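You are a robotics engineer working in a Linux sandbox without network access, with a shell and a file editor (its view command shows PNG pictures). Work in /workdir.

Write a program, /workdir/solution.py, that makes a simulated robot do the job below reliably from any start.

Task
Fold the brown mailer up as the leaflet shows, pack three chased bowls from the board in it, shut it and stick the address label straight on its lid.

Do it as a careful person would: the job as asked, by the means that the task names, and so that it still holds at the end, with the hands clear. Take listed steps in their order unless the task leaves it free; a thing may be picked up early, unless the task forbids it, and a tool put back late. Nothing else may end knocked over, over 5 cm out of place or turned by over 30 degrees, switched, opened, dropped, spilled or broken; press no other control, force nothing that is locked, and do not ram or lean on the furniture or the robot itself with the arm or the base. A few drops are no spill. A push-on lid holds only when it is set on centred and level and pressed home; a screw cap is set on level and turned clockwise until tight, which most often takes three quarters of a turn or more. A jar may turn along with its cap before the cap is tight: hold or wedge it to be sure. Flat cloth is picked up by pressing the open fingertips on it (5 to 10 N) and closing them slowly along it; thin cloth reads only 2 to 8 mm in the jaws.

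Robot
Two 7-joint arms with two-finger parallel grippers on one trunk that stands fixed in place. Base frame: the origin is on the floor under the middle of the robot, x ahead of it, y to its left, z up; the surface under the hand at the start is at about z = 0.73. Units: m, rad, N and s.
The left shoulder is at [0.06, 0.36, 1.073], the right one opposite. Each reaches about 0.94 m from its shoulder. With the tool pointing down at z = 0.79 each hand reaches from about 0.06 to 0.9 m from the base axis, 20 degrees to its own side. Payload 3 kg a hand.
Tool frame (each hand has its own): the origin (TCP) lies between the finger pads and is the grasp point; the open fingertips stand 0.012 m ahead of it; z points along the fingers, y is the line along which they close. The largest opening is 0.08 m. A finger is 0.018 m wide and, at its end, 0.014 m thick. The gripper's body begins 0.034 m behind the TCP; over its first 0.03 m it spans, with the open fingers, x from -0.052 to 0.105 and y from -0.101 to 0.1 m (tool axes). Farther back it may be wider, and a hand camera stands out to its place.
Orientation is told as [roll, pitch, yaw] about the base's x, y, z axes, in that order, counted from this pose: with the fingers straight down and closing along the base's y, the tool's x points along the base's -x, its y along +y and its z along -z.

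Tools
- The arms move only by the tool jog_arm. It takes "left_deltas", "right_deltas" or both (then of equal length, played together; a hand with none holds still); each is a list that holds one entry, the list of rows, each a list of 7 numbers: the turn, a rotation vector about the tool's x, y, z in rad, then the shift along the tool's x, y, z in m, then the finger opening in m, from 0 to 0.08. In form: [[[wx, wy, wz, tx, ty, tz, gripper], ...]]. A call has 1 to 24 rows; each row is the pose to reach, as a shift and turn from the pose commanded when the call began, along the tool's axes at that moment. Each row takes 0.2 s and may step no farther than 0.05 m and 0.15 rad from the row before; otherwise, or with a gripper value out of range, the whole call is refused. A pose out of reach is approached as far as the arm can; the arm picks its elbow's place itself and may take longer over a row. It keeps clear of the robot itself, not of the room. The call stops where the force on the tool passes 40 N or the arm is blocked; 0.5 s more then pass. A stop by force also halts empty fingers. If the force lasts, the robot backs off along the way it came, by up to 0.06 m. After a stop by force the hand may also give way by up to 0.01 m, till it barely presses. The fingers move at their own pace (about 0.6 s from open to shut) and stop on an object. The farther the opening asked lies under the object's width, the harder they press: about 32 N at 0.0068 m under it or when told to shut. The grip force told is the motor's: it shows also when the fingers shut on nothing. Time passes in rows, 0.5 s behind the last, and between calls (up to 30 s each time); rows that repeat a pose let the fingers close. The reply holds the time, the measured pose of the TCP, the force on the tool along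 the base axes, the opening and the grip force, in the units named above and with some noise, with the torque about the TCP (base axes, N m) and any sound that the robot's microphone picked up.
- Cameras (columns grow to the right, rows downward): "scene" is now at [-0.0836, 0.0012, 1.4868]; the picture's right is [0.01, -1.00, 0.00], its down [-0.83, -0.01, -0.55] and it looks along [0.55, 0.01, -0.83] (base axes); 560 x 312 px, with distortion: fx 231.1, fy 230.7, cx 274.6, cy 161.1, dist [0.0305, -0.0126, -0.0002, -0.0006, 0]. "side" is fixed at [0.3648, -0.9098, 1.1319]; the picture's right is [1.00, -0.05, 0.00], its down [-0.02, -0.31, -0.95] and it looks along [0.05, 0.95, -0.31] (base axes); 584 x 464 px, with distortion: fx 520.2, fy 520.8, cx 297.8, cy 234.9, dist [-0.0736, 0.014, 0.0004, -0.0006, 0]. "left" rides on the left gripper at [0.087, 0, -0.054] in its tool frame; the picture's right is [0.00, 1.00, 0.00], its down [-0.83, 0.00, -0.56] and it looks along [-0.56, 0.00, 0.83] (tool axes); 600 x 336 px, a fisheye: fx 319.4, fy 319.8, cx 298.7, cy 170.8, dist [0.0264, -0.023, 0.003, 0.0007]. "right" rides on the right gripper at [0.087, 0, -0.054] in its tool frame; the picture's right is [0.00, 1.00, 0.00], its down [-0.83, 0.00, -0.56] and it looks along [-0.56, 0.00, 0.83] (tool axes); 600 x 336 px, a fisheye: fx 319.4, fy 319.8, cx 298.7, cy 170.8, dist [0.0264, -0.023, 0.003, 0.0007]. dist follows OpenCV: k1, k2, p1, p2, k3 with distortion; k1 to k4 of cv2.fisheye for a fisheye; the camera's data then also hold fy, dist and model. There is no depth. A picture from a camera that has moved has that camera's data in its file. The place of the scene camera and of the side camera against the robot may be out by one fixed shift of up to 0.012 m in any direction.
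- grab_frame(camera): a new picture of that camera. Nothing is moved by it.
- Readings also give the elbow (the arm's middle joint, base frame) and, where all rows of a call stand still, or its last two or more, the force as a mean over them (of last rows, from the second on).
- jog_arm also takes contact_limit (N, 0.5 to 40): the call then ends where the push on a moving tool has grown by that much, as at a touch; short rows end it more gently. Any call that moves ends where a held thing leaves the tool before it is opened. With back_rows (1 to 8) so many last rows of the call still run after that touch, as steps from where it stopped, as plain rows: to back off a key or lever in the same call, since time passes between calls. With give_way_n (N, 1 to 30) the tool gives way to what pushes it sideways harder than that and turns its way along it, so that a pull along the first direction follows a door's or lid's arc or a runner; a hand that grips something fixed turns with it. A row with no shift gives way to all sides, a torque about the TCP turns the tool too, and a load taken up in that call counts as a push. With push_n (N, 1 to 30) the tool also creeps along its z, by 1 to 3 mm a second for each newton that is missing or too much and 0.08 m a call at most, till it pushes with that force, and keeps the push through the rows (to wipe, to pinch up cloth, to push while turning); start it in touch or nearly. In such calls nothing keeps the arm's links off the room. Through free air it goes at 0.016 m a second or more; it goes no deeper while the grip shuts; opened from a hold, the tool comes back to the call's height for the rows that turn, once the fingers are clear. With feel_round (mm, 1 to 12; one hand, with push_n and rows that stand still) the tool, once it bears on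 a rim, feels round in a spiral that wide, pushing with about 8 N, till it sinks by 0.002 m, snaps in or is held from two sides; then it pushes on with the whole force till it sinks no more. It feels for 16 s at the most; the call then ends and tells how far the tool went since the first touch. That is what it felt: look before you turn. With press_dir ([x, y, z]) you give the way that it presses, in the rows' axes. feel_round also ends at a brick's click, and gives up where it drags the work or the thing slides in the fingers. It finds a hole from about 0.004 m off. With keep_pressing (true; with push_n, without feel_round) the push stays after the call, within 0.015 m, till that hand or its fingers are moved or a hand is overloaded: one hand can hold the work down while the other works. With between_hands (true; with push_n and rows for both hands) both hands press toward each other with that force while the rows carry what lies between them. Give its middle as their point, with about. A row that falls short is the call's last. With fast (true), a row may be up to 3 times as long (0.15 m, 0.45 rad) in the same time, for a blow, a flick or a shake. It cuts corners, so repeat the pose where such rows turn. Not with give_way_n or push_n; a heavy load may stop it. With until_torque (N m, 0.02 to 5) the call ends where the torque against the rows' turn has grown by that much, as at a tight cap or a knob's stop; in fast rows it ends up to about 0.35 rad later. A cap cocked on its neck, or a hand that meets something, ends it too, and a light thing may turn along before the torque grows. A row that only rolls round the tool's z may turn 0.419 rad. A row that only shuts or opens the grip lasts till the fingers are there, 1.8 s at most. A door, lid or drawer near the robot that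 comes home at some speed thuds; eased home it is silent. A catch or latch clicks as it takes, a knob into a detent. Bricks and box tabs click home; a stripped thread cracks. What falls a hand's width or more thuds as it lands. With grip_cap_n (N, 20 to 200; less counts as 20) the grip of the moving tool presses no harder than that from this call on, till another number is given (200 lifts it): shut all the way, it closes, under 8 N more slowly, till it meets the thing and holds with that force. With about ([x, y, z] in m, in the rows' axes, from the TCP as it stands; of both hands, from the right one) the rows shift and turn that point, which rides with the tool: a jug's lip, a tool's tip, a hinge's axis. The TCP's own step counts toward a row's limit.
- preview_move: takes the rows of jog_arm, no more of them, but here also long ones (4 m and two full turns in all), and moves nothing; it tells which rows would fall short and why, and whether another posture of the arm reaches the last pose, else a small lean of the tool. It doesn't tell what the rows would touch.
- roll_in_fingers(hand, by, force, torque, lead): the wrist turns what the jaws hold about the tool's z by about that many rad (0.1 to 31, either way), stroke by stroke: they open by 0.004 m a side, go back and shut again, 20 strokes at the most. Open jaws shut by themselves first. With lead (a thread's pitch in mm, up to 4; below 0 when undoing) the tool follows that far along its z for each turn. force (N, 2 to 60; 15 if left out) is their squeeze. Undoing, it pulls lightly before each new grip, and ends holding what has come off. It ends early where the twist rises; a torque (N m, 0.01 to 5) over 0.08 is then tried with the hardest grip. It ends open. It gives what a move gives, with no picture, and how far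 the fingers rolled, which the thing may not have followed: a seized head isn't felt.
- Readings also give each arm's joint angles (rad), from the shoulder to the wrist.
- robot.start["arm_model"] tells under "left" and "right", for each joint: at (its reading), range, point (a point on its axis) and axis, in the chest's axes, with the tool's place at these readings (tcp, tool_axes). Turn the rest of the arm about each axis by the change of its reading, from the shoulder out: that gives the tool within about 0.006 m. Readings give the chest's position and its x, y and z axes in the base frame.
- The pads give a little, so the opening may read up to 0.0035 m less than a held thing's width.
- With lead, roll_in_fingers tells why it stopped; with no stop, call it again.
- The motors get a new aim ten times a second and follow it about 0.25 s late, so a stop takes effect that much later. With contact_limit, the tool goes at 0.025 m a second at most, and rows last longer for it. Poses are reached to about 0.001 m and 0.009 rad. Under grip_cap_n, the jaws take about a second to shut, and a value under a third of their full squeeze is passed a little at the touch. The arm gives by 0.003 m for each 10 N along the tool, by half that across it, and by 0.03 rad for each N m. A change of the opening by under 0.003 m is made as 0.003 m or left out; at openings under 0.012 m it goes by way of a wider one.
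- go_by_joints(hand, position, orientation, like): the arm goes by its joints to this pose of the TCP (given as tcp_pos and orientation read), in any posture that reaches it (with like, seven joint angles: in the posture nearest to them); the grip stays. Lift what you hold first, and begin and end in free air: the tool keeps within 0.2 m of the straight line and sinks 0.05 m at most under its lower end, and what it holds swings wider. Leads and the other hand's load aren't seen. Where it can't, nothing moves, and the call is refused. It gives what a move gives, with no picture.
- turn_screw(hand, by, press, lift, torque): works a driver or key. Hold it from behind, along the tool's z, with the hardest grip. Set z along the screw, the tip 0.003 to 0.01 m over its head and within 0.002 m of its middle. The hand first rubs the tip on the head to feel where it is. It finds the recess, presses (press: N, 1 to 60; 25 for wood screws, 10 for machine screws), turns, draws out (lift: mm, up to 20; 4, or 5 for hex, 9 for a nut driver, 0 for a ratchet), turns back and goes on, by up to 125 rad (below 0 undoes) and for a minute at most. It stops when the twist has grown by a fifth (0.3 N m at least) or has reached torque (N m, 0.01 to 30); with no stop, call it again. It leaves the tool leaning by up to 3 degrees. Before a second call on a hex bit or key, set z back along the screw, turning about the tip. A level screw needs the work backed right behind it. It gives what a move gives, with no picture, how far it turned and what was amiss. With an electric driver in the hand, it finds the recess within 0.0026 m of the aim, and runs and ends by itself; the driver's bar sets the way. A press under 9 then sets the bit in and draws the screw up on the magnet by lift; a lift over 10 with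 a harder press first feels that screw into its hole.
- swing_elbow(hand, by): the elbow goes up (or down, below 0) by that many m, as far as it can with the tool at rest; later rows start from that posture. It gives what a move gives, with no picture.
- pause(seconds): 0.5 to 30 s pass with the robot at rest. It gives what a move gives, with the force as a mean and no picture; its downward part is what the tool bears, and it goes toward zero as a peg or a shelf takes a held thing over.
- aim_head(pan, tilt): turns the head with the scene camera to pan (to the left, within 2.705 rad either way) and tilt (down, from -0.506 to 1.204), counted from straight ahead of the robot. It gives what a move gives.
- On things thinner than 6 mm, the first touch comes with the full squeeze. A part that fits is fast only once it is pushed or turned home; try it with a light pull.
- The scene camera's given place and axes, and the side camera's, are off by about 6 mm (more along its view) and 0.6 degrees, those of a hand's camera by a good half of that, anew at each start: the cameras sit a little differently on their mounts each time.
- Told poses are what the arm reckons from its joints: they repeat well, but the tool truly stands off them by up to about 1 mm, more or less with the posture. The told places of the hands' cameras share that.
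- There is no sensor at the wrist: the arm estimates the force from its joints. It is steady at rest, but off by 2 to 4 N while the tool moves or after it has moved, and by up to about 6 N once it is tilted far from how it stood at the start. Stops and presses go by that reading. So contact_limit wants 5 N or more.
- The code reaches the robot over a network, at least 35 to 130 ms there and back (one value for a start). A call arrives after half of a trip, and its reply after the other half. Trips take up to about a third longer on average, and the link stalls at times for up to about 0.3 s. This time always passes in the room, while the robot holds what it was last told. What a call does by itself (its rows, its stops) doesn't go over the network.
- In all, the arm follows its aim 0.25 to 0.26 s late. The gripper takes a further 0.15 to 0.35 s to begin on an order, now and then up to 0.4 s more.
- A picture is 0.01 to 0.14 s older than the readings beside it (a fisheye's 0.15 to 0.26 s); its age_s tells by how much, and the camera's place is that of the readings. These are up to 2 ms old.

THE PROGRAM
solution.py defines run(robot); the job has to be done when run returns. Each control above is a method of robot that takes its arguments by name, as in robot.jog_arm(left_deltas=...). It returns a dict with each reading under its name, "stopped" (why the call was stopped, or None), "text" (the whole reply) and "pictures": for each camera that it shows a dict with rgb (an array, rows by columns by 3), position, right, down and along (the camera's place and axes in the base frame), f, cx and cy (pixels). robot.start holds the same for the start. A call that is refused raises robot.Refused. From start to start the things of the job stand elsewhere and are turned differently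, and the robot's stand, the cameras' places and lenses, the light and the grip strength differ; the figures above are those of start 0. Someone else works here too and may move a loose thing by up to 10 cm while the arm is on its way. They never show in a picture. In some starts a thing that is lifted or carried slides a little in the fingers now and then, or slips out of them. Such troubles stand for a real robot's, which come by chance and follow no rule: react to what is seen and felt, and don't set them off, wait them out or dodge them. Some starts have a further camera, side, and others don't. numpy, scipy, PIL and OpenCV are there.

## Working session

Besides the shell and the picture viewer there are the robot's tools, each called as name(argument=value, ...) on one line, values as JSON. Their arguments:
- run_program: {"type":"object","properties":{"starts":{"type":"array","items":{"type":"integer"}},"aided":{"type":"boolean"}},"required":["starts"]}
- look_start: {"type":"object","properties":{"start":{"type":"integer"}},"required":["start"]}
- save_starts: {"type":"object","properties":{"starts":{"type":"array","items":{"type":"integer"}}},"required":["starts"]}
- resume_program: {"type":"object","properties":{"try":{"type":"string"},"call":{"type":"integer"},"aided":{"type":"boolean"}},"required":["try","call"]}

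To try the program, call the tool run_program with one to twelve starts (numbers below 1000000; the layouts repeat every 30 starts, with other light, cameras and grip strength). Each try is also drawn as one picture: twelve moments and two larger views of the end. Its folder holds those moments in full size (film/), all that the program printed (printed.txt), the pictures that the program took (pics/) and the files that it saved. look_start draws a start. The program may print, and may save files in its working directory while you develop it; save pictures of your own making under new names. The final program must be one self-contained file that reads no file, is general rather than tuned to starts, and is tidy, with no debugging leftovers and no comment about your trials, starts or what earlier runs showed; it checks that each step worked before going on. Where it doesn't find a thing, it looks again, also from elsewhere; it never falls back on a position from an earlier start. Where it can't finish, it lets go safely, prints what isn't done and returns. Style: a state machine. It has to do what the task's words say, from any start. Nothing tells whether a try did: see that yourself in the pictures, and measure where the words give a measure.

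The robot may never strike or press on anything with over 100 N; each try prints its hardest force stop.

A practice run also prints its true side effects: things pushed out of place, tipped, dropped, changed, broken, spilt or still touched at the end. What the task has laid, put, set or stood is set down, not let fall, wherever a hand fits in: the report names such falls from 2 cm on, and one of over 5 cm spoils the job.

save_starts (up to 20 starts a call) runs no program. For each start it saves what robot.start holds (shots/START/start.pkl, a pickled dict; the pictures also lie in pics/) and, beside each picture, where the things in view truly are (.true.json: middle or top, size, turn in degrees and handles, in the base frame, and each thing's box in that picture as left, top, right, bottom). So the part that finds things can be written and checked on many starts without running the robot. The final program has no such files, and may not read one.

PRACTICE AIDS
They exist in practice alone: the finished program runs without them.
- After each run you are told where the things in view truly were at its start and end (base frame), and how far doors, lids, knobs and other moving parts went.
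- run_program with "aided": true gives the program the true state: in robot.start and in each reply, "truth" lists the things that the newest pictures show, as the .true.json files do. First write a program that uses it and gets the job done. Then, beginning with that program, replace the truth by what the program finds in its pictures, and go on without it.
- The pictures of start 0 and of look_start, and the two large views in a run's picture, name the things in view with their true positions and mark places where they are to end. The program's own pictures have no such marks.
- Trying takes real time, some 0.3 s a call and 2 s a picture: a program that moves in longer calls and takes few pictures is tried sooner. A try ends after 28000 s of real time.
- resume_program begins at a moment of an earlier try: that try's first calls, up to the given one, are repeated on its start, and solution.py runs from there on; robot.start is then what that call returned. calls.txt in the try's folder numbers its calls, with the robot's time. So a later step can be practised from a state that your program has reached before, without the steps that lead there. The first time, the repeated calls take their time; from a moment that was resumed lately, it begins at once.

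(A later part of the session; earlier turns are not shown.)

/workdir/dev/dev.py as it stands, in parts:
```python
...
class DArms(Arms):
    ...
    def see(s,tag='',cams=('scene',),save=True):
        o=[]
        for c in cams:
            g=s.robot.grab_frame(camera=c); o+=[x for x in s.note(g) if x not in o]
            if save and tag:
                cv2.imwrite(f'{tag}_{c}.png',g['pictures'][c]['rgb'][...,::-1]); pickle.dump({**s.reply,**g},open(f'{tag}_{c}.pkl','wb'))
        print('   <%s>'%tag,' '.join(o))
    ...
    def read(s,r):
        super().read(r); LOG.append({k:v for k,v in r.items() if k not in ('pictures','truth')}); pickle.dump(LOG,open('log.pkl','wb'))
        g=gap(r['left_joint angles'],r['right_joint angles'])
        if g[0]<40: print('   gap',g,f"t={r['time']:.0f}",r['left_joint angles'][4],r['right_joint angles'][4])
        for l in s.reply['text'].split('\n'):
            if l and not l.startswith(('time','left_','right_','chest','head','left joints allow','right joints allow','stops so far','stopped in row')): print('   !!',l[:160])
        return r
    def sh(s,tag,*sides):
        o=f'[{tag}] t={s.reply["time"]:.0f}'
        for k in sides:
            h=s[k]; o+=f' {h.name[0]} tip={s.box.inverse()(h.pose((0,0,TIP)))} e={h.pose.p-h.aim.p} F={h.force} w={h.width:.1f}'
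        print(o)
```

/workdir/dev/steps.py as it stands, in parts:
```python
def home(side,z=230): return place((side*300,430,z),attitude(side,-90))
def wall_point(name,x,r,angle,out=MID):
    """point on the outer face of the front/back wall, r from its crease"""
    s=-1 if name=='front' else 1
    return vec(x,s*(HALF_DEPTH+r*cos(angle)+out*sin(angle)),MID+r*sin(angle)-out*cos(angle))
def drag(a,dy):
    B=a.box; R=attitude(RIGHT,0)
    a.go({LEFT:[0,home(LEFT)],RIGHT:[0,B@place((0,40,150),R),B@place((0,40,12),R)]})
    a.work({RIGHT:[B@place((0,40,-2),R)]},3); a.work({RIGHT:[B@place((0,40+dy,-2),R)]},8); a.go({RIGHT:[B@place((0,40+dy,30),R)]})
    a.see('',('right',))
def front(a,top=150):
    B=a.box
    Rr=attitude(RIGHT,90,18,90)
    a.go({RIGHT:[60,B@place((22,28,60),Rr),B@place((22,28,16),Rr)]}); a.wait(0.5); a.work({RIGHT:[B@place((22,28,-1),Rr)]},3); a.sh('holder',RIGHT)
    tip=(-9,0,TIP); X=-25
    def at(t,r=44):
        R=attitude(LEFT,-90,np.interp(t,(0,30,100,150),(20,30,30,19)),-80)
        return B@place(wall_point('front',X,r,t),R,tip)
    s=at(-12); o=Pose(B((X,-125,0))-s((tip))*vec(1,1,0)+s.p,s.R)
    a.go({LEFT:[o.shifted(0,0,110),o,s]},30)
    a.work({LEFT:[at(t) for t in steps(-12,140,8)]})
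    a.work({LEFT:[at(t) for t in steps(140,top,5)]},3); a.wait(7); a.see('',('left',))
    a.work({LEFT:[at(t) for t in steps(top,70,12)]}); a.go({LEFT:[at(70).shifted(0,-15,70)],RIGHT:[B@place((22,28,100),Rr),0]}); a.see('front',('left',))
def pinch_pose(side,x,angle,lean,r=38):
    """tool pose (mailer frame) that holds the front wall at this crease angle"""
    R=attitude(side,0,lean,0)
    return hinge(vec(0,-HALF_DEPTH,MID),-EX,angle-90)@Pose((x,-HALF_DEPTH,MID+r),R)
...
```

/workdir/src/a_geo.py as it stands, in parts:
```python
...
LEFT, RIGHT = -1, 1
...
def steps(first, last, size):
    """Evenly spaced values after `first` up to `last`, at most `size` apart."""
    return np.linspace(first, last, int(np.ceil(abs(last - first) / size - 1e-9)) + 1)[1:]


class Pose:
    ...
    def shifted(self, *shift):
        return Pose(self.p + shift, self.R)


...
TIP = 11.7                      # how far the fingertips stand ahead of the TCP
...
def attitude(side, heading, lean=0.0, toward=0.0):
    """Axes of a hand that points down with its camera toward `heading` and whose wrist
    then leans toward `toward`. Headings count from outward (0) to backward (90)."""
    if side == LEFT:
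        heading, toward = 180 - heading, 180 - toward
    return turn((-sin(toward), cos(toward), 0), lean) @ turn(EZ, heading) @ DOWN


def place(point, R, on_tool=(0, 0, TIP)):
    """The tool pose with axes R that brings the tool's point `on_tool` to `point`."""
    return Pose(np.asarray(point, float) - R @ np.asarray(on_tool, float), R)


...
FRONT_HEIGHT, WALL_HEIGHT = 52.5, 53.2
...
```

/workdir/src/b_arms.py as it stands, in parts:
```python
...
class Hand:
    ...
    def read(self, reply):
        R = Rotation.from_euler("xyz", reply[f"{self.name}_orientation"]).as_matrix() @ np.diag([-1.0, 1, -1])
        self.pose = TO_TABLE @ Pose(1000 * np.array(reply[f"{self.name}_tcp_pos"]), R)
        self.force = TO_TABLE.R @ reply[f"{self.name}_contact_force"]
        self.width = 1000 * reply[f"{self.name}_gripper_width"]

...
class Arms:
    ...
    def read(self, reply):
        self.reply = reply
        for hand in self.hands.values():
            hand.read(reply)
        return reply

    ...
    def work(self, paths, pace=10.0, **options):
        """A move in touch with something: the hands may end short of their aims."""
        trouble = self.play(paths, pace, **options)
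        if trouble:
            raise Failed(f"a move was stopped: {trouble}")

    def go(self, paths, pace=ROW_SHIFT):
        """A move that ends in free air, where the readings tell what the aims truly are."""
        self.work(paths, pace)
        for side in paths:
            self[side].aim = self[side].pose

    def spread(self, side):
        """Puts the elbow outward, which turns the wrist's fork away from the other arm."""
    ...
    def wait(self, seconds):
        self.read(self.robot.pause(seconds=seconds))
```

View /workdir/runs/046_start49/film.png

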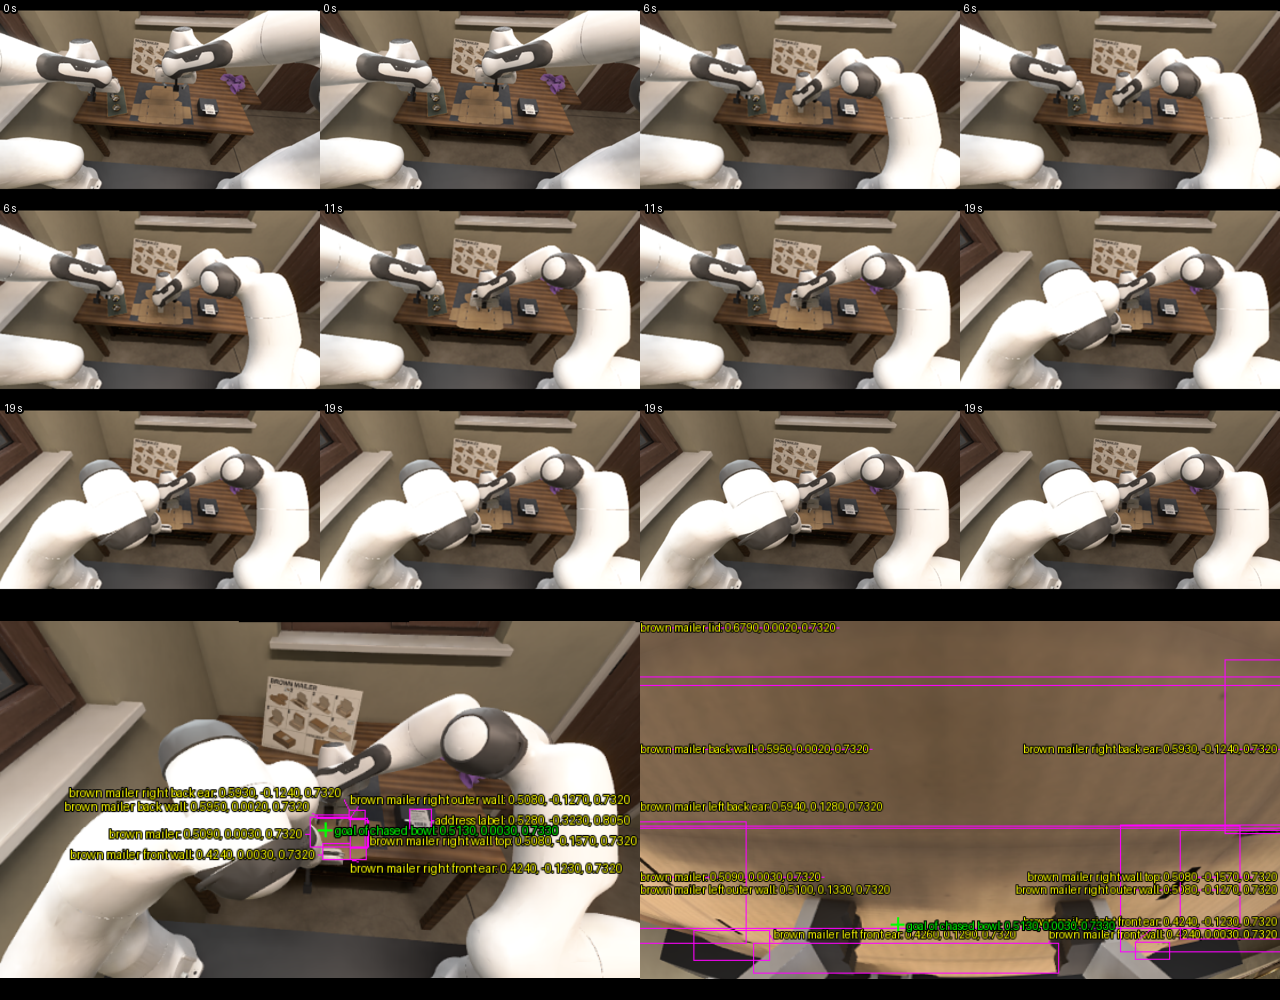

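```bash
cd /workdir; cat > dev/e18.py <<'E'
def run(robot):
    a=DArms(robot); B=a.box
    Rr=attitude(RIGHT,90,18,90); R=attitude(LEFT,-90); X=-28; tip=(-9,0,TIP)
    def edge(t,r): return B@place(wall_point('front',X,r,t,0.7),R,tip)
    a.go({LEFT:[0,home(LEFT),edge(0,60).shifted(0,0,80),edge(0,60).shifted(0,0,8)],RIGHT:[60,B@place((22,28,160),Rr),B@place((22,28,60),Rr),B@place((22,28,16),Rr)]}); a.wait(0.5)
    a.work({RIGHT:[B@place((22,28,0),Rr)],LEFT:[edge(0,60).shifted(0,0,-2)]},3); a.sh('down',LEFT,RIGHT); a.see('',('left',))
    a.work({LEFT:[edge(0,60)]},3); a.sh('hover',LEFT)
    a.work({LEFT:[edge(0,54),edge(0,50.5)]},2); a.sh('pre',LEFT,RIGHT)
    last=0
    for t in (8,20,35,50):
        a.work({LEFT:[edge(u,50.5) for u in steps(last,t,4)]},4); last=t; a.sh(f'{t}',LEFT,RIGHT); a.see('',('left',))
    a.wait(3)
    a.go({LEFT:[edge(50,50).shifted(0,-30,0)]},10); a.see('',('left',))
    def at(t):
        r=np.interp(t,(100,160),(46,37))
        return B@place(wall_point('front',X,r,t),attitude(LEFT,-90,np.interp(t,(20,50,100,150),(18,28,28,19)),-90),tip)
    s=at(18)
    a.go({LEFT:[s.shifted(0,-14,8),s.shifted(0,-14,0),s]},10); a.sh('under',LEFT); a.see('',('left',))
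    last=18
    for t in (60,100,112,122,130,138,146,155,163):
        a.work({LEFT:[at(u) for u in steps(last,t,6)]},8); last=t; a.sh(f'{t}',LEFT,RIGHT); a.see('',('left',))
    a.wait(6)
    a.work({LEFT:[at(t) for t in steps(last,70,12)]}); a.go({LEFT:[at(70).shifted(0,-15,70)],RIGHT:[B@place((22,28,100),Rr)]}); a.see('',('left',))
E
dev/mk steps.py e18.py
```

```text
(no output)
```

run_program(starts=[49], aided=true)

```text
start 49: the program crashed; ended at 12 s after 7 calls; force stops 1, the hardest at 40 N; side effects: parcel is still touched; picture: runs/047_start49/film.png
truly, at the start (base frame, m): brown mailer middle [0.546, 0.001, 0.731], turned -90.0 degrees; chased bowl middle [0.619, 0.35, 0.751], turned -71.0 degrees; brown mailer inside top [0.55, 0.001, 0.733], turned -90.0 degrees; chased bowl middle [0.529, 0.318, 0.751], turned -71.0 degrees; chased bowl middle [0.709, 0.381, 0.751], turned -71.0 degrees; address label middle [0.528, -0.323, 0.805], turned -92.0 degrees; brown mailer right front ear middle [0.462, -0.125, 0.731], turned to -0.0 degrees (shut 90.0, open 0.0); brown mailer front wall middle [0.461, 0.001, 0.731], turned to 0.0 degrees (shut 90.0, open 0.0); brown mailer right outer wall middle [0.546, -0.129, 0.731], turned to -0.0 degrees (shut 90.0, open 0.0); brown mailer left inner wall middle [0.546, 0.19, 0.731], turned to 0.0 degrees (shut 90.0, open 0.0); brown mailer right wall top middle [0.546, -0.159, 0.731], turned to 0.0 degrees (shut 90.0, open 0.0); brown mailer left front ear middle [0.462, 0.127, 0.731], turned to -0.0 degrees (shut 90.0, open 0.0); brown mailer right inner wall middle [0.546, -0.188, 0.731], turned to 0.0 degrees (shut 90.0, open 0.0); brown mailer left wall top middle [0.546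, 0.161, 0.731], turned to 0.0 degrees (shut 90.0, open 0.0); board middle [0.619, 0.35, 0.735], turned -71.0 degrees; brown mailer right back ear middle [0.631, -0.125, 0.731], turned to 0.0 degrees (shut 90.0, open 0.0)
truly, at the end (base frame, m): brown mailer middle [0.547, 0.001, 0.731], turned -90.0 degrees; chased bowl middle [0.619, 0.35, 0.751], turned -71.0 degrees; brown mailer inside top [0.551, 0.001, 0.733], turned -90.0 degrees; chased bowl middle [0.529, 0.318, 0.751], turned -71.0 degrees; chased bowl middle [0.709, 0.381, 0.751], turned -71.0 degrees; address label middle [0.528, -0.323, 0.805], turned -92.0 degrees; brown mailer front wall middle [0.462, 0.001, 0.732], turned to 0.0 degrees (shut 90.0, open 0.0); brown mailer back wall middle [0.633, 0.001, 0.731], turned to -0.0 degrees (shut 90.0, open 0.0); brown mailer left front ear middle [0.463, 0.127, 0.732], turned to 0.0 degrees (shut 90.0, open 0.0); brown mailer right outer wall middle [0.547, -0.129, 0.732], turned to 0.0 degrees (shut 90.0, open 0.0); brown mailer right back ear middle [0.631, -0.124, 0.732], turned to 0.0 degrees (shut 90.0, open 0.0); brown mailer lid middle [0.716, 0.002, 0.732], turned to 0.0 degrees (shut 90.0, open 0.0); brown mailer right wall top middle [0.547, -0.158, 0.732], turned to -0.0 degrees (shut 90.0, open 0.0); brown mailer left outer wall middle [0.547, 0.131, 0.732], turned to 0.0 degrees (shut 90.0, open 0.0); brown mailer right front ear middle [0.463, -0.125, 0.732], turned to 0.0 degrees (shut 90.0, open 0.0); brown mailer left back ear middle [0.631, 0.127, 0.732], turned to 0.0 degrees (shut 90.0, open 0.0)
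truly, parts that move: brown mailer right front ear turns from 90 (shut) to 0 (open) degrees: -0 at the start, -0 to -0 on the way, 0 at the end; brown mailer front wall turns from 90 (shut) to 0 (open) degrees: 0 at the start, 0 to 0 on the way, 0 at the end; brown mailer right outer wall turns from 90 (shut) to 0 (open) degrees: -0 at the start, -0 to -0 on the way, 0 at the end; brown mailer left inner wall turns from 90 (shut) to 0 (open) degrees: 0 at the start, 0 to 0 on the way, 0 at the end; brown mailer right wall top turns from 90 (shut) to 0 (open) degrees: 0 at the start, 0 to 0 on the way, -0 at the end; brown mailer left front ear turns from 90 (shut) to 0 (open) degrees: -0 at the start, -0 to -0 on the way, 0 at the end; brown mailer right inner wall turns from 90 (shut) to 0 (open) degrees: 0 at the start, 0 to 0 on the way, 0 at the end; brown mailer left wall top turns from 90 (shut) to 0 (open) degrees: 0 at the start, 0 to 0 on the way, 0 at the end
   gap (14, 'l7', 'fork') t=7 -0.391 -0.084
   gap (15, 'l7', 'fork') t=8 -0.393 -0.084
   gap (17, 'l7', 'fork') t=10 -0.403 -0.091
[down] t=10 l tip=[ -28.6 -127.9    0.6] e=[-0.6  0.1  1.8] F=[-0.6 -0.9  3.3] w=0.0 r tip=[21.5 29.5  6. ] e=[-0.5  1.5  6. ] F=[ 3.  -5.8 13.6] w=59.9
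   <> M=-1,547,1,y0,t0
   gap (16, 'l7', 'fork') t=11 -0.401 -0.091
[hover] t=11 l tip=[ -28.6 -128.9    0.6] e=[-0.6  0.1 -0.2] F=[0.  0.3 2. ] w=0.0
   gap (13, 'l7', 'fork') t=12 -0.4 -0.091
Traceback (most recent call last):
  File "solution.py", line 677, in run
    a.work({LEFT:[edge(0,54),edge(0,50.5)]},2); a.sh('pre',LEFT,RIGHT)
    ~~~~~~^^^^^^^^^^^^^^^^^^^^^^^^^^^^^^^^^^^^
  File "solution.py", line 278, in work
    raise Failed(f"a move was stopped: {trouble}")
<run_path>.Failed: a move was stopped: stopped in row 4 (left hand): the force on the tool passed its limit at 40 N (the readings are from after the stop); the commanded pose is now the measured one
```

```bash
cd /workdir; cut -c1-190 runs/047*/printed.txt | head -24
```

```text
   gap (14, 'l7', 'fork') t=7 -0.391 -0.084
   gap (15, 'l7', 'fork') t=8 -0.393 -0.084
   gap (17, 'l7', 'fork') t=10 -0.403 -0.091
[down] t=10 l tip=[ -28.6 -127.9    0.6] e=[-0.6  0.1  1.8] F=[-0.6 -0.9  3.3] w=0.0 r tip=[21.5 29.5  6. ] e=[-0.5  1.5  6. ] F=[ 3.  -5.8 13.6] w=59.9
   <> M=-1,547,1,y0,t0
   gap (16, 'l7', 'fork') t=11 -0.401 -0.091
[hover] t=11 l tip=[ -28.6 -128.9    0.6] e=[-0.6  0.1 -0.2] F=[0.  0.3 2. ] w=0.0
   gap (13, 'l7', 'fork') t=12 -0.4 -0.091
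Traceback (most recent call last):
  File "solution.py", line 677, in run
    a.work({LEFT:[edge(0,54),edge(0,50.5)]},2); a.sh('pre',LEFT,RIGHT)
    ~~~~~~^^^^^^^^^^^^^^^^^^^^^^^^^^^^^^^^^^^^
  File "solution.py", line 278, in work
    raise Failed(f"a move was stopped: {trouble}")
<run_path>.Failed: a move was stopped: stopped in row 4 (left hand): the force on the tool passed its limit at 40 N (the readings are from after the stop); the commanded pose is now the meas
```

```bash
cd /workdir; python3 - <<'E'
import pickle
L=pickle.load(open(f'/workdir/runs/047_start49/log.pkl','rb'))
for x in L[-3:]:
    print(x['time'],[x[k] for k in ('left_tcp_pos','left_orientation','left_contact_force','left_gripper_width','right_tcp_pos','right_contact_force')])
print(L[-1]['text'][-600:])
E
cat runs/047_start49/calls.txt
```

```text
10.1 [[0.4181, 0.0296, 0.7423], [0.0, 0.0, 0.002], [-0.9, 0.6, 3.3], 0.0, [0.5791, -0.0205, 0.7471], [-5.8, -3.0, 13.6]]
10.9 [[0.4181, 0.0296, 0.7423], [0.0, 0.0, 0.002], [0.3, 0.0, 2.0], 0.0, [0.5791, -0.0205, 0.7471], [-6.0, -3.0, 13.7]]
12.1 [[0.4215, 0.03, 0.7425], [0.0, 0.0, 0.002], [-0.3, -0.5, -1.3], 0.0099, [0.5793, -0.0205, 0.7474], [-0.5, -0.1, 0.3]]
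.3]
right_wrist_torque: [-0.04, 0.11, 0.23]
right_gripper_width: 0.0599
right_finger_force: 0.0
right_joint angles: [0.284, 0.869, 0.293, 1.646, -0.091, 0.929, -2.567]
right_elbow: [0.3341, -0.255, 1.2171]
left joints allow a turn about the tool's z of: [5.236, -2.094]
chest position: [0.0, -0.0001, 1.0731]
chest axes: [[1.0, 0.0, 0.0], [0.0, 1.0, 0.0], [0.0, 0.0, 1.0]]
head pan, tilt: [0.073, 0.833]
stops so far: 1, the hardest at 40 N
stopped in row 4 (left hand): the force on the tool passed its limit at 40 N (the readings are from after the stop); the commanded pose is now the measured one
1 5.4 s jog_arm
2 7.3 s jog_arm
3 8.4 s pause
4 10.1 s jog_arm
5 10.2 s grab_frame
6 10.9 s jog_arm
7 12.1 s jog_arm
```

```bash
cd /workdir; python3 - <<'E'
s=open('dev/e18.py').read()
s=s.replace("    Rr=attitude(RIGHT,90,18,90); R","    a.go({RIGHT:[B@place((22,28,260),attitude(RIGHT,30))]}); a.spread(RIGHT)\n    Rr=attitude(RIGHT,90,18,90); R")
s=s.replace("LEFT:[edge(0,60).shifted(0,0,-2)]},3)","LEFT:[edge(0,60).shifted(0,0,0.7)]},3)")
s=s.replace("""    a.work({LEFT:[edge(0,60)]},3); a.sh('hover',LEFT)
    a.work({LEFT:[edge(0,54),edge(0,50.5)]},2); a.sh('pre',LEFT,RIGHT)
""","""    for r in (57,55,53.5,52.5,51.5,50.5):
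        a.work({LEFT:[edge(0,r).shifted(0,0,0.7)]},1); a.sh(f'r{r}',LEFT,RIGHT)
""").replace("edge(u,50.5) for","edge(u,50.5).shifted(0,0,0.7) for")
open('dev/e18.py','w').write(s)
E
dev/mk steps.py e18.py
```

```text
(no output)
```

run_program(starts=[49], aided=true)

```text
start 49: the program ran to its end; ended at 51 s after 47 calls; force stops 0; side effects: none; picture: runs/048_start49/film.png
truly, at the start (base frame, m): brown mailer middle [0.546, 0.001, 0.731], turned -90.0 degrees; chased bowl middle [0.619, 0.35, 0.751], turned -71.0 degrees; brown mailer inside top [0.55, 0.001, 0.733], turned -90.0 degrees; chased bowl middle [0.529, 0.318, 0.751], turned -71.0 degrees; chased bowl middle [0.709, 0.381, 0.751], turned -71.0 degrees; address label middle [0.528, -0.323, 0.805], turned -92.0 degrees; brown mailer right front ear middle [0.462, -0.125, 0.731], turned to -0.0 degrees (shut 90.0, open 0.0); brown mailer front wall middle [0.461, 0.001, 0.731], turned to 0.0 degrees (shut 90.0, open 0.0); brown mailer right outer wall middle [0.546, -0.129, 0.731], turned to -0.0 degrees (shut 90.0, open 0.0); brown mailer left inner wall middle [0.546, 0.19, 0.731], turned to 0.0 degrees (shut 90.0, open 0.0); brown mailer right wall top middle [0.546, -0.159, 0.731], turned to 0.0 degrees (shut 90.0, open 0.0); brown mailer left front ear middle [0.462, 0.127, 0.731], turned to -0.0 degrees (shut 90.0, open 0.0); brown mailer right inner wall middle [0.546, -0.188, 0.731], turned to 0.0 degrees (shut 90.0, open 0.0); brown mailer left wall top middle [0.546, 0.161, 0.731], turned to 0.0 degrees (shut 90.0, open 0.0); board middle [0.619, 0.35, 0.735], turned -71.0 degrees; brown mailer right back ear middle [0.631, -0.125, 0.731], turned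 to 0.0 degrees (shut 90.0, open 0.0)
truly, at the end (base frame, m): brown mailer middle [0.547, 0.001, 0.732], turned -90.0 degrees; chased bowl middle [0.619, 0.35, 0.751], turned -71.0 degrees; brown mailer inside top [0.551, 0.001, 0.733], turned -90.0 degrees; chased bowl middle [0.529, 0.318, 0.751], turned -71.0 degrees; chased bowl middle [0.709, 0.381, 0.751], turned -71.0 degrees; address label middle [0.528, -0.323, 0.805], turned -92.0 degrees; brown mailer front wall middle [0.462, 0.001, 0.732], turned to 1.4 degrees (shut 90.0, open 0.0); brown mailer back wall middle [0.633, 0.001, 0.731], turned to 0.0 degrees (shut 90.0, open 0.0); brown mailer left front ear middle [0.463, 0.127, 0.732], turned to 0.0 degrees (shut 90.0, open 0.0); brown mailer right outer wall middle [0.547, -0.129, 0.732], turned to 0.0 degrees (shut 90.0, open 0.0); brown mailer right back ear middle [0.631, -0.125, 0.732], turned to 0.0 degrees (shut 90.0, open 0.0); brown mailer lid middle [0.717, 0.001, 0.732], turned to 0.0 degrees (shut 90.0, open 0.0); brown mailer right wall top middle [0.547, -0.159, 0.732], turned to -0.0 degrees (shut 90.0, open 0.0); brown mailer left outer wall middle [0.547, 0.131, 0.732], turned to 0.0 degrees (shut 90.0, open 0.0); brown mailer right front ear middle [0.463, -0.125, 0.732], turned to 0.0 degrees (shut 90.0, open 0.0); brown mailer left back ear middle [0.631, 0.127, 0.732], turned to 0.0 degrees (shut 90.0, open 0.0)
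truly, parts that move: brown mailer right front ear turns from 90 (shut) to 0 (open) degrees: -0 at the start, -0 to -0 on the way, 0 at the end; brown mailer front wall turns from 90 (shut) to 0 (open) degrees: 0 at the start, 0 to 1.4 on the way, 1.4 at the end; brown mailer right outer wall turns from 90 (shut) to 0 (open) degrees: -0 at the start, -0 to -0 on the way, 0 at the end; brown mailer left inner wall turns from 90 (shut) to 0 (open) degrees: 0 at the start, 0 to 0 on the way, 0 at the end; brown mailer right wall top turns from 90 (shut) to 0 (open) degrees: 0 at the start, 0 to 0 on the way, -0 at the end; brown mailer left front ear turns from 90 (shut) to 0 (open) degrees: -0 at the start, -0 to -0 on the way, 0 at the end; brown mailer right inner wall turns from 90 (shut) to 0 (open) degrees: 0 at the start, 0 to 0 on the way, 0 at the end; brown mailer left wall top turns from 90 (shut) to 0 (open) degrees: 0 at the start, 0 to 0 on the way, -0 at the end
, 'fork') t=22 -0.354 -0.731
[35] t=22 l tip=[ -27.3 -110.6   30.5] e=[ 0.7  0.2 -0.1] F=[ 0.4  0.8 -0.9] w=0.0 r tip=[21.1 28.1  5.9] e=[-0.9  1.1  5.9] F=[ 3.3 -1.9 14.3] w=59.9
   <> M=-1,547,1,y0,t0 FW=1
   gap (17, 'l6b', 'fork') t=23 -0.337 -0.731
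[50] t=23 l tip=[ -27.6 -101.3   40.1] e=[ 0.4  0.7 -0.3] F=[-0.2  0.3 -1.6] w=0.0 r tip=[21.1 28.1  5.9] e=[-0.9  1.1  5.9] F=[ 2.9 -1.8 14.2] w=59.9
   <> M=-1,547,1,y0,t0 FW=1
   gap (17, 'l6b', 'fork') t=27 -0.337 -0.731
   <> M=-1,547,1,y0,t0 FW=1
[under] t=30 l tip=[ -28.  -112.3   11.1] e=[0. 0. 0.] F=[-0.1  0.   0. ] w=0.0
   <> M=-1,547,1,y0,t0 FW=1
[60] t=32 l tip=[-28.3 -91.9  36.3] e=[-0.3  0.3 -0.1] F=[-0.4  0.3  0.8] w=0.0 r tip=[21.  28.3  5.8] e=[-1.   1.2  5.9] F=[ 3.4 -2.4 14.7] w=59.9
   <> M=-1,547,1,y0,t0 FW=1
[100] t=34 l tip=[-28.2 -62.2  43.2] e=[-0.2 -0.8  0.3] F=[ 0.4 -0.1  0. ] w=0.0 r tip=[21.  28.3  5.8] e=[-1.   1.2  5.9] F=[ 3.  -2.2 14.3] w=59.9
   <> M=-1,547,1,y0,t0 FW=1
[112] t=35 l tip=[-27.7 -53.2  39.4] e=[ 0.3 -0.3  0.2] F=[-0.3  1.5  0.3] w=0.0 r tip=[21.  28.3  5.8] e=[-1.   1.2  5.9] F=[ 3.8 -2.7 15.2] w=59.9
   <> M=-1,547,1,y0,t0 FW=1
[122] t=36 l tip=[-27.6 -47.2  35. ] e=[ 0.4 -0.4  0.2] F=[0.4 0.3 0. ] w=0.0 r tip=[21.  28.3  5.8] e=[-1.   1.2  5.9] F=[ 3.4 -2.2 14.3] w=59.9
   <> M=-1,547,1,y0,t0 FW=1
   gap (38, 'l7', 'fork') t=37 -0.805 -0.731
[130] t=37 l tip=[-28.7 -42.7  30.9] e=[-0.7  0.1  0.1] F=[-0.2  0.  -0.2] w=0.0 r tip=[21.  28.3  5.8] e=[-1.   1.2  5.9] F=[ 2.2 -1.7 13.7] w=59.9
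   <> M=-1,547,1,y0,t0 FW=1
   gap (32, 'l7', 'fork') t=38 -0.784 -0.731
[138] t=38 l tip=[-27.8 -39.1  27. ] e=[0.2 0.3 0.7] F=[-1.   0.2 -0.4] w=0.0 r tip=[21.  28.3  5.8] e=[-1.   1.2  5.9] F=[ 3.4 -2.1 14.4] w=59.9
   <> M=-1,547,1,y0,t0 FW=1
   gap (28, 'l6b', 'fork') t=39 -0.761 -0.731
[146] t=39 l tip=[-27.9 -36.8  21.6] e=[-0.  0.  0.] F=[-0.7  0.4 -0.7] w=0.0 r tip=[21.  28.3  5.8] e=[-1.   1.2  5.9] F=[ 2.1 -1.7 13.4] w=59.9
   <> M=-1,547,1,y0,t0 FW=1
   gap (25, 'l6b', 'fork') t=40 -0.744 -0.731
[155] t=40 l tip=[-27.9 -35.4  16.3] e=[-0.  -0.5  0.5] F=[-0.8  0.8  0.7] w=0.0 r tip=[21.  28.3  5.8] e=[-1.   1.2  5.9] F=[ 3.3 -2.4 14.4] w=59.9
   <> M=-1,547,1,y0,t0 FW=1
   gap (26, 'l6b', 'fork') t=41 -0.742 -0.731
[163] t=41 l tip=[-28.  -33.7  10.8] e=[-0.1 -0.1  0. ] F=[ 0.1 -0.3  0.1] w=0.0 r tip=[21.  28.3  5.8] e=[-1.   1.2  5.9] F=[ 2.9 -2.2 14.3] w=59.9
   <> M=-1,547,1,y0,t0 FW=1
   gap (26, 'l6b', 'fork') t=48 -0.742 -0.731
   <> M=-1,547,2,y0,t0 FW=1
```

```bash
cd /workdir; cut -c1-190 runs/048*/printed.txt | head -34
```

```text
[down] t=13 l tip=[ -27.5 -128.4    1.5] e=[ 0.5 -0.4 -0. ] F=[ 0.   0.7 -0.5] w=0.0 r tip=[21.4 28.4  6.1] e=[-0.6  0.4  6.1] F=[ 4.2 -3.9 15.5] w=59.9
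   <> M=-1,546,1,y0,t0
   gap (38, 'l7', 'fork') t=14 -0.403 -0.731
[r57] t=14 l tip=[ -27.7 -125.2    1. ] e=[ 0.3 -0.2 -0.5] F=[ 0.9 -0.4  0. ] w=0.0 r tip=[21.4 28.4  6.1] e=[-0.6  0.4  6.1] F=[ 4.2 -3.9 15.6] w=59.9
   gap (36, 'l7', 'fork') t=15 -0.403 -0.731
[r55] t=15 l tip=[ -27.9 -123.     1.4] e=[ 0.1  0.  -0.1] F=[0.9 0.1 0. ] w=0.0 r tip=[21.4 28.4  6.1] e=[-0.6  0.4  6.1] F=[ 4.1 -3.8 15.4] w=59.9
   gap (35, 'l7', 'fork') t=16 -0.401 -0.731
[r53.5] t=16 l tip=[ -27.7 -121.5    1.7] e=[0.3 0.  0.2] F=[ 1.   0.6 -0.2] w=0.0 r tip=[21.4 28.4  6.1] e=[-0.6  0.4  6.1] F=[ 4.1 -3.8 15.3] w=59.9
   gap (34, 'l7', 'fork') t=17 -0.401 -0.731
[r52.5] t=17 l tip=[ -27.9 -120.5    0.9] e=[ 0.1  0.  -0.6] F=[1.4 0.2 0.2] w=0.0 r tip=[21.4 28.4  6.1] e=[-0.6  0.4  6.1] F=[ 3.9 -3.4 14.8] w=59.9
   gap (33, 'l7', 'fork') t=18 -0.401 -0.731
[r51.5] t=18 l tip=[ -27.8 -120.1    1.1] e=[ 0.2 -0.6 -0.4] F=[ 1.2 -1.6  0.8] w=0.0 r tip=[21.4 28.4  6.1] e=[-0.6  0.4  6.1] F=[ 3.9 -3.6 15.2] w=59.9
   gap (33, 'l7', 'fork') t=18 -0.4 -0.731
[r50.5] t=18 l tip=[ -27.9 -119.3    1.1] e=[ 0.1 -0.8 -0.4] F=[ 1.3 -3.4  0.5] w=0.0 r tip=[21.1 29.1  5.9] e=[-0.9  1.1  5.9] F=[ 3.1 -1.8 13.9] w=59.9
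   gap (32, 'l7', 'fork') t=19 -0.391 -0.731
[8] t=19 l tip=[ -28.1 -118.3    8.3] e=[-0.1 -0.2 -0.2] F=[ 1.3  1.4 -0.3] w=0.0 r tip=[21.1 29.1  5.9] e=[-0.9  1.1  5.9] F=[ 3.3 -1.7 13.9] w=59.9
   <> M=-1,547,1,y0,t0 FW=1
   gap (30, 'l7', 'fork') t=20 -0.375 -0.731
[20] t=20 l tip=[ -27.4 -116.9   18.6] e=[ 0.6 -0.2 -0.2] F=[ 1.2 -0.9 -0.8] w=0.0 r tip=[21.1 28.1  5.9] e=[-0.9  1.1  5.9] F=[ 2.9 -1.7 13.7] w=59.9
   <> M=-1,547,1,y0,t0 FW=1
   gap (24, 'l6b', 'fork') t=22 -0.354 -0.731
[35] t=22 l tip=[ -27.3 -110.6   30.5] e=[ 0.7  0.2 -0.1] F=[ 0.4  0.8 -0.9] w=0.0 r tip=[21.1 28.1  5.9] e=[-0.9  1.1  5.9] F=[ 3.3 -1.9 14.3] w=59.9
   <> M=-1,547,1,y0,t0 FW=1
   gap (17, 'l6b', 'fork') t=23 -0.337 -0.731
[50] t=23 l tip=[ -27.6 -101.3   40.1] e=[ 0.4  0.7 -0.3] F=[-0.2  0.3 -1.6] w=0.0 r tip=[21.1 28.1  5.9] e=[-0.9  1.1  5.9] F=[ 2.9 -1.8 14.2] w=59.9
   <> M=-1,547,1,y0,t0 FW=1
   gap (17, 'l6b', 'fork') t=27 -0.337 -0.731
   <> M=-1,547,1,y0,t0 FW=1
[under] t=30 l tip=[ -28.  -112.3   11.1] e=[0. 0. 0.] F=[-0.1  0.   0. ] w=0.0
   <> M=-1,547,1,y0,t0 FW=1
[60] t=32 l tip=[-28.3 -91.9  36.3] e=[-0.3  0.3 -0.1] F=[-0.4  0.3  0.8] w=0.0 r tip=[21.  28.3  5.8] e=[-1.   1.2  5.9] F=[ 3.4 -2.4 14.7] w=59.9
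   <> M=-1,547,1,y0,t0 FW=1
[100] t=34 l tip=[-28.2 -62.2  43.2] e=[-0.2 -0.8  0.3] F=[ 0.4 -0.1  0. ] w=0.0 r tip=[21.  28.3  5.8] e=[-1.   1.2  5.9] F=[ 3.  -2.2 14.3] w=59.9
   <> M=-1,547,1,y0,t0 FW=1
```

```bash
cd /workdir; python3 - <<'E'
s=open('dev/e18.py').read()
s=s.replace("(57,55,53.5,52.5,51.5,50.5)","(53.5,50.5,48.5,46.5)").replace("edge(u,50.5).shifted(0,0,0.7) for","edge(u,46.5).shifted(0,0,0.7) for").replace("for t in (8,20,35,50)","for t in (4,10,20,35,50)")
s=s.replace("(60,100,112,122,130,138,146,155,163)","(100,122,138,155,163)")
open('dev/e18.py','w').write(s)
s=open('dev/dev.py').read()
s=s.replace("if g[0]<40:","if g[0]<25:")
open('dev/dev.py','w').write(s)
E
dev/mk steps.py e18.py
```

```text
(no output)
```

run_program(starts=[49], aided=true)

```text
start 49: the program ran to its end; ended at 49 s after 39 calls; force stops 0; side effects: none; picture: runs/049_start49/film.png
truly, at the start (base frame, m): brown mailer middle [0.546, 0.001, 0.731], turned -90.0 degrees; chased bowl middle [0.619, 0.35, 0.751], turned -71.0 degrees; brown mailer inside top [0.55, 0.001, 0.733], turned -90.0 degrees; chased bowl middle [0.529, 0.318, 0.751], turned -71.0 degrees; chased bowl middle [0.709, 0.381, 0.751], turned -71.0 degrees; address label middle [0.528, -0.323, 0.805], turned -92.0 degrees; brown mailer right front ear middle [0.462, -0.125, 0.731], turned to -0.0 degrees (shut 90.0, open 0.0); brown mailer front wall middle [0.461, 0.001, 0.731], turned to 0.0 degrees (shut 90.0, open 0.0); brown mailer right outer wall middle [0.546, -0.129, 0.731], turned to -0.0 degrees (shut 90.0, open 0.0); brown mailer left inner wall middle [0.546, 0.19, 0.731], turned to 0.0 degrees (shut 90.0, open 0.0); brown mailer right wall top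 middle [0.546, -0.159, 0.731], turned to 0.0 degrees (shut 90.0, open 0.0); brown mailer left front ear middle [0.462, 0.127, 0.731], turned to -0.0 degrees (shut 90.0, open 0.0); brown mailer right inner wall middle [0.546, -0.188, 0.731], turned to 0.0 degrees (shut 90.0, open 0.0); brown mailer left wall top middle [0.546, 0.161, 0.731], turned to 0.0 degrees (shut 90.0, open 0.0); board middle [0.619, 0.35, 0.735], turned -71.0 degrees; brown mailer right back ear middle [0.631, -0.125, 0.731], turned to 0.0 degrees (shut 90.0, open 0.0)
truly, at the end (base frame, m): brown mailer middle [0.549, 0.0, 0.732], turned -90.0 degrees; chased bowl middle [0.619, 0.35, 0.751], turned -71.0 degrees; brown mailer inside top [0.553, 0.0, 0.733], turned -90.0 degrees; chased bowl middle [0.529, 0.318, 0.751], turned -71.0 degrees; chased bowl middle [0.709, 0.381, 0.751], turned -71.0 degrees; address label middle [0.528, -0.323, 0.805], turned -92.0 degrees; brown mailer front wall middle [0.464, 0.001, 0.732], turned to 0.8 degrees (shut 90.0, open 0.0); brown mailer back wall middle [0.635, 0.0, 0.732], turned to 0.0 degrees (shut 90.0, open 0.0); brown mailer left front ear middle [0.466, 0.127, 0.732], turned to 0.0 degrees (shut 90.0, open 0.0); brown mailer right outer wall middle [0.548, -0.13, 0.732], turned to 0.0 degrees (shut 90.0, open 0.0); brown mailer right back ear middle [0.632, -0.126, 0.732], turned to 0.0 degrees (shut 90.0, open 0.0); brown mailer right wall top middle [0.548, -0.159, 0.732], turned to -0.0 degrees (shut 90.0, open 0.0); brown mailer lid middle [0.718, -0.001, 0.732], turned to -0.0 degrees (shut 90.0, open 0.0); brown mailer right front ear middle [0.464, -0.125, 0.732], turned to 0.0 degrees (shut 90.0, open 0.0); brown mailer left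 outer wall middle [0.55, 0.13, 0.732], turned to 0.0 degrees (shut 90.0, open 0.0); brown mailer left back ear middle [0.634, 0.126, 0.732], turned to 0.0 degrees (shut 90.0, open 0.0)
truly, parts that move: brown mailer right front ear turns from 90 (shut) to 0 (open) degrees: -0 at the start, -0 to -0 on the way, 0 at the end; brown mailer front wall turns from 90 (shut) to 0 (open) degrees: 0 at the start, 0 to 2.3 on the way, 0.8 at the end; brown mailer right outer wall turns from 90 (shut) to 0 (open) degrees: -0 at the start, -0 to -0 on the way, 0 at the end; brown mailer left inner wall turns from 90 (shut) to 0 (open) degrees: 0 at the start, 0 to 0 on the way, 0 at the end; brown mailer right wall top turns from 90 (shut) to 0 (open) degrees: 0 at the start, 0 to 0 on the way, -0 at the end; brown mailer left front ear turns from 90 (shut) to 0 (open) degrees: -0 at the start, -0 to -0 on the way, 0 at the end; brown mailer right inner wall turns from 90 (shut) to 0 (open) degrees: 0 at the start, 0 to 0 on the way, 0 at the end; brown mailer left wall top turns from 90 (shut) to 0 (open) degrees: 0 at the start, 0 to 0 on the way, -0 at the end
  1.   5.9] F=[ 2.2 -4.6 16.8] w=60.1
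[r50.5] t=16 l tip=[ -28.7 -119.7    1.3] e=[-0.7 -1.2 -0.2] F=[ 0.2 -4.   0.7] w=0.0 r tip=[22.  29.6  5.9] e=[0.  1.5 6. ] F=[ 1.7 -3.6 17.1] w=59.9
[r48.5] t=17 l tip=[ -28.6 -118.6    1.4] e=[-0.6 -2.1 -0.1] F=[ 0.7 -4.9 -0.2] w=0.0 r tip=[22.3 30.4  6. ] e=[0.3 2.3 6.1] F=[ 1.4 -0.9 16.4] w=59.9
[r46.5] t=18 l tip=[ -28.7 -117.1    1.2] e=[-0.7 -2.6 -0.3] F=[-0.3 -7.3  0.8] w=0.0 r tip=[22.8 31.1  5.9] e=[0.8 3.  6. ] F=[ 2.   0.9 15.1] w=59.9
[4] t=19 l tip=[ -29.  -116.7    3.5] e=[-1.  -2.3 -1.2] F=[ 0.2 -5.1 -2.2] w=0.0 r tip=[22.8 31.4  5.9] e=[0.8 3.3 6. ] F=[ 1.6  0.9 14.4] w=59.9
   <> M=-1,550,1,y-1,t0 FW=2
[10] t=20 l tip=[ -26.5 -118.1    9.8] e=[-0.6  0.3  0.2] F=[ 1.4  0.5 -1.1] w=0.0 r tip=[22.3 27.8  5.8] e=[0.8 3.3 5.9] F=[ 1.2  1.  14.5] w=59.9
   <> M=-1,550,1,y-1,t0 FW=1
[20] t=21 l tip=[ -26.8 -116.8   17.3] e=[-0.8 -0.4 -0.1] F=[ 1.  -0.5 -2. ] w=0.0 r tip=[22.3 27.8  5.8] e=[0.8 3.3 5.9] F=[ 1.7  0.7 14.8] w=59.9
   <> M=-1,550,1,y-1,t0 FW=1
[35] t=22 l tip=[ -26.3 -111.2   28.3] e=[-0.2 -0.2  0. ] F=[ 0.6  0.8 -0.8] w=0.0 r tip=[22.3 27.8  5.8] e=[0.8 3.3 5.9] F=[ 1.5  0.7 14.7] w=59.9
   <> M=-1,550,1,y-1,t0 FW=1
   gap (19, 'l6b', 'fork') t=24 -0.34 -0.733
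[50] t=24 l tip=[ -26.6 -102.6   37.3] e=[-0.4  0.3 -0.1] F=[-0.2 -0.7 -1.1] w=0.0 r tip=[22.3 27.8  5.8] e=[0.8 3.3 5.9] F=[ 1.5  0.7 14.9] w=59.9
   <> M=-1,550,1,y-1,t0 FW=1
   gap (19, 'l6b', 'fork') t=27 -0.34 -0.733
   <> M=-1,550,1,y-1,t0 FW=1
[under] t=30 l tip=[ -25.8 -116.2   11. ] e=[0. 0. 0.] F=[ 0.3  0.5 -0.9] w=0.0
   <> M=-1,550,1,y-1,t0 FW=1
[100] t=34 l tip=[-26.8 -65.1  43.5] e=[ 0.1 -0.3  0.6] F=[ 0.5 -0.2 -0.2] w=0.0 r tip=[22.3 27.8  5.8] e=[0.8 3.3 5.9] F=[ 1.5  0.4 15.3] w=59.9
   <> M=-1,550,1,y0,t0 FW=1
[122] t=35 l tip=[-27.9 -50.1  35.1] e=[ 0.1 -0.3  0.3] F=[-0.  -0.1 -0.4] w=0.0 r tip=[22.8 27.4  5.8] e=[0.8 3.3 5.9] F=[ 1.7  0.4 15. ] w=59.9
   <> M=-1,550,1,y0,t0 FW=1
[138] t=36 l tip=[-27.4 -42.8  26.6] e=[ 0.6 -0.3  0.3] F=[ 1.2  0.2 -1. ] w=0.0 r tip=[22.8 27.4  5.8] e=[0.8 3.3 5.9] F=[ 2.5 -0.4 15.9] w=59.9
   <> M=-1,550,1,y0,t0 FW=1
[155] t=38 l tip=[-28.4 -38.   16.5] e=[-0.4 -0.2  0.6] F=[ 0.   0.7 -0.6] w=0.0 r tip=[22.8 27.4  5.8] e=[0.8 3.3 5.9] F=[ 1.4  0.4 15.4] w=59.9
   <> M=-1,550,1,y0,t0 FW=1
[163] t=38 l tip=[-27.6 -37.1  11.3] e=[ 0.4 -0.6  0.4] F=[-0.2  0.3 -0.2] w=0.0 r tip=[22.8 27.4  5.8] e=[0.8 3.3 5.9] F=[ 1.7  0.1 15.4] w=59.9
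   <> M=-1,550,1,y0,t0 FW=1
   <> M=0,549,2,y0,t0 FW=1
```

```bash
cd /workdir; cut -c1-190 runs/049*/printed.txt | head -20
```

```text
[down] t=12 l tip=[ -28.  -128.3    1.6] e=[-0.  -0.3  0.1] F=[ 0.5  0.9 -0.5] w=0.0 r tip=[21.9 29.   5.9] e=[-0.1  1.   5.9] F=[ 2.3 -4.5 16.6] w=60.1
   <> M=-1,546,1,y0,t0
[r53.5] t=14 l tip=[ -28.7 -121.9    1.7] e=[-0.7 -0.4  0.2] F=[ 1.1  0.3 -0.5] w=0.0 r tip=[21.9 29.   5.9] e=[-0.1  1.   5.9] F=[ 2.2 -4.6 16.8] w=60.1
[r50.5] t=16 l tip=[ -28.7 -119.7    1.3] e=[-0.7 -1.2 -0.2] F=[ 0.2 -4.   0.7] w=0.0 r tip=[22.  29.6  5.9] e=[0.  1.5 6. ] F=[ 1.7 -3.6 17.1] w=59.9
[r48.5] t=17 l tip=[ -28.6 -118.6    1.4] e=[-0.6 -2.1 -0.1] F=[ 0.7 -4.9 -0.2] w=0.0 r tip=[22.3 30.4  6. ] e=[0.3 2.3 6.1] F=[ 1.4 -0.9 16.4] w=59.9
[r46.5] t=18 l tip=[ -28.7 -117.1    1.2] e=[-0.7 -2.6 -0.3] F=[-0.3 -7.3  0.8] w=0.0 r tip=[22.8 31.1  5.9] e=[0.8 3.  6. ] F=[ 2.   0.9 15.1] w=59.9
[4] t=19 l tip=[ -29.  -116.7    3.5] e=[-1.  -2.3 -1.2] F=[ 0.2 -5.1 -2.2] w=0.0 r tip=[22.8 31.4  5.9] e=[0.8 3.3 6. ] F=[ 1.6  0.9 14.4] w=59.9
   <> M=-1,550,1,y-1,t0 FW=2
[10] t=20 l tip=[ -26.5 -118.1    9.8] e=[-0.6  0.3  0.2] F=[ 1.4  0.5 -1.1] w=0.0 r tip=[22.3 27.8  5.8] e=[0.8 3.3 5.9] F=[ 1.2  1.  14.5] w=59.9
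   <> M=-1,550,1,y-1,t0 FW=1
[20] t=21 l tip=[ -26.8 -116.8   17.3] e=[-0.8 -0.4 -0.1] F=[ 1.  -0.5 -2. ] w=0.0 r tip=[22.3 27.8  5.8] e=[0.8 3.3 5.9] F=[ 1.7  0.7 14.8] w=59.9
   <> M=-1,550,1,y-1,t0 FW=1
[35] t=22 l tip=[ -26.3 -111.2   28.3] e=[-0.2 -0.2  0. ] F=[ 0.6  0.8 -0.8] w=0.0 r tip=[22.3 27.8  5.8] e=[0.8 3.3 5.9] F=[ 1.5  0.7 14.7] w=59.9
   <> M=-1,550,1,y-1,t0 FW=1
   gap (19, 'l6b', 'fork') t=24 -0.34 -0.733
[50] t=24 l tip=[ -26.6 -102.6   37.3] e=[-0.4  0.3 -0.1] F=[-0.2 -0.7 -1.1] w=0.0 r tip=[22.3 27.8  5.8] e=[0.8 3.3 5.9] F=[ 1.5  0.7 14.9] w=59.9
   <> M=-1,550,1,y-1,t0 FW=1
   gap (19, 'l6b', 'fork') t=27 -0.34 -0.733
   <> M=-1,550,1,y-1,t0 FW=1
[under] t=30 l tip=[ -25.8 -116.2   11. ] e=[0. 0. 0.] F=[ 0.3  0.5 -0.9] w=0.0
```

```bash
cd /workdir; python3 - <<'E'
s=open('dev/steps.py').read()
i=s.index('def front('); j=s.index('def pinch_pose')
s=s[:i]+'''def front_pose(t,gap=-4.0):
    """finger at the front wall: first its flank lifts the edge, then its tip pushes the face"""
    lean=np.interp(t,(0,15,40,100,150),(10,20,28,28,19)); R=attitude(LEFT,-90,lean,-90)
    if t<62:
        depth=np.interp(t,(25,62),(11,6))
        return place(wall_point('front',-28,FRONT_HEIGHT+gap*np.interp(t,(35,62),(1,0.25)),t),R,(-9,0,TIP-depth))
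    return place(wall_point('front',-28,np.interp(t,(100,160),(45.5,37)),t),R,(-9,0,TIP))
def front(a,top=165,log=()):
    B=a.box; Rr=attitude(RIGHT,90,18,90); at=lambda t,*k: B@front_pose(t,*k)
    s=at(0,8)
    a.go({RIGHT:[60,B@place((22,28,60),Rr),B@place((22,28,16),Rr)],LEFT:[s.shifted(0,0,110),s.shifted(0,0,40)]}); a.wait(0.5)
    a.work({RIGHT:[B@place((22,28,0),Rr)]},3); a.go({LEFT:[s]},20)
    a.work({LEFT:[at(0)]},2); last=0
    for t in list(log)+[top]:
        if log: a.sh(f'{last}',LEFT,RIGHT); a.see('',('left',))
        a.work({LEFT:[at(u) for u in steps(last,t,5)]},6); last=t
    a.sh('top',LEFT,RIGHT); a.wait(6); a.see('',('left',))
    a.work({LEFT:[at(t) for t in steps(top,70,12)]}); a.go({LEFT:[at(70).shifted(0,-15,70)],RIGHT:[B@place((22,28,100),Rr),0]}); a.see('front',('left',))
'''+s[j:]
open('dev/steps.py','w').write(s)
E
cat > dev/e18.py <<'E'
def run(robot):
    a=DArms(robot); drag(a,-48); front(a,165,(10,25,45,62,100,120,130,140,152))
E
dev/mk steps.py e18.py
```

```text
(no output)
```

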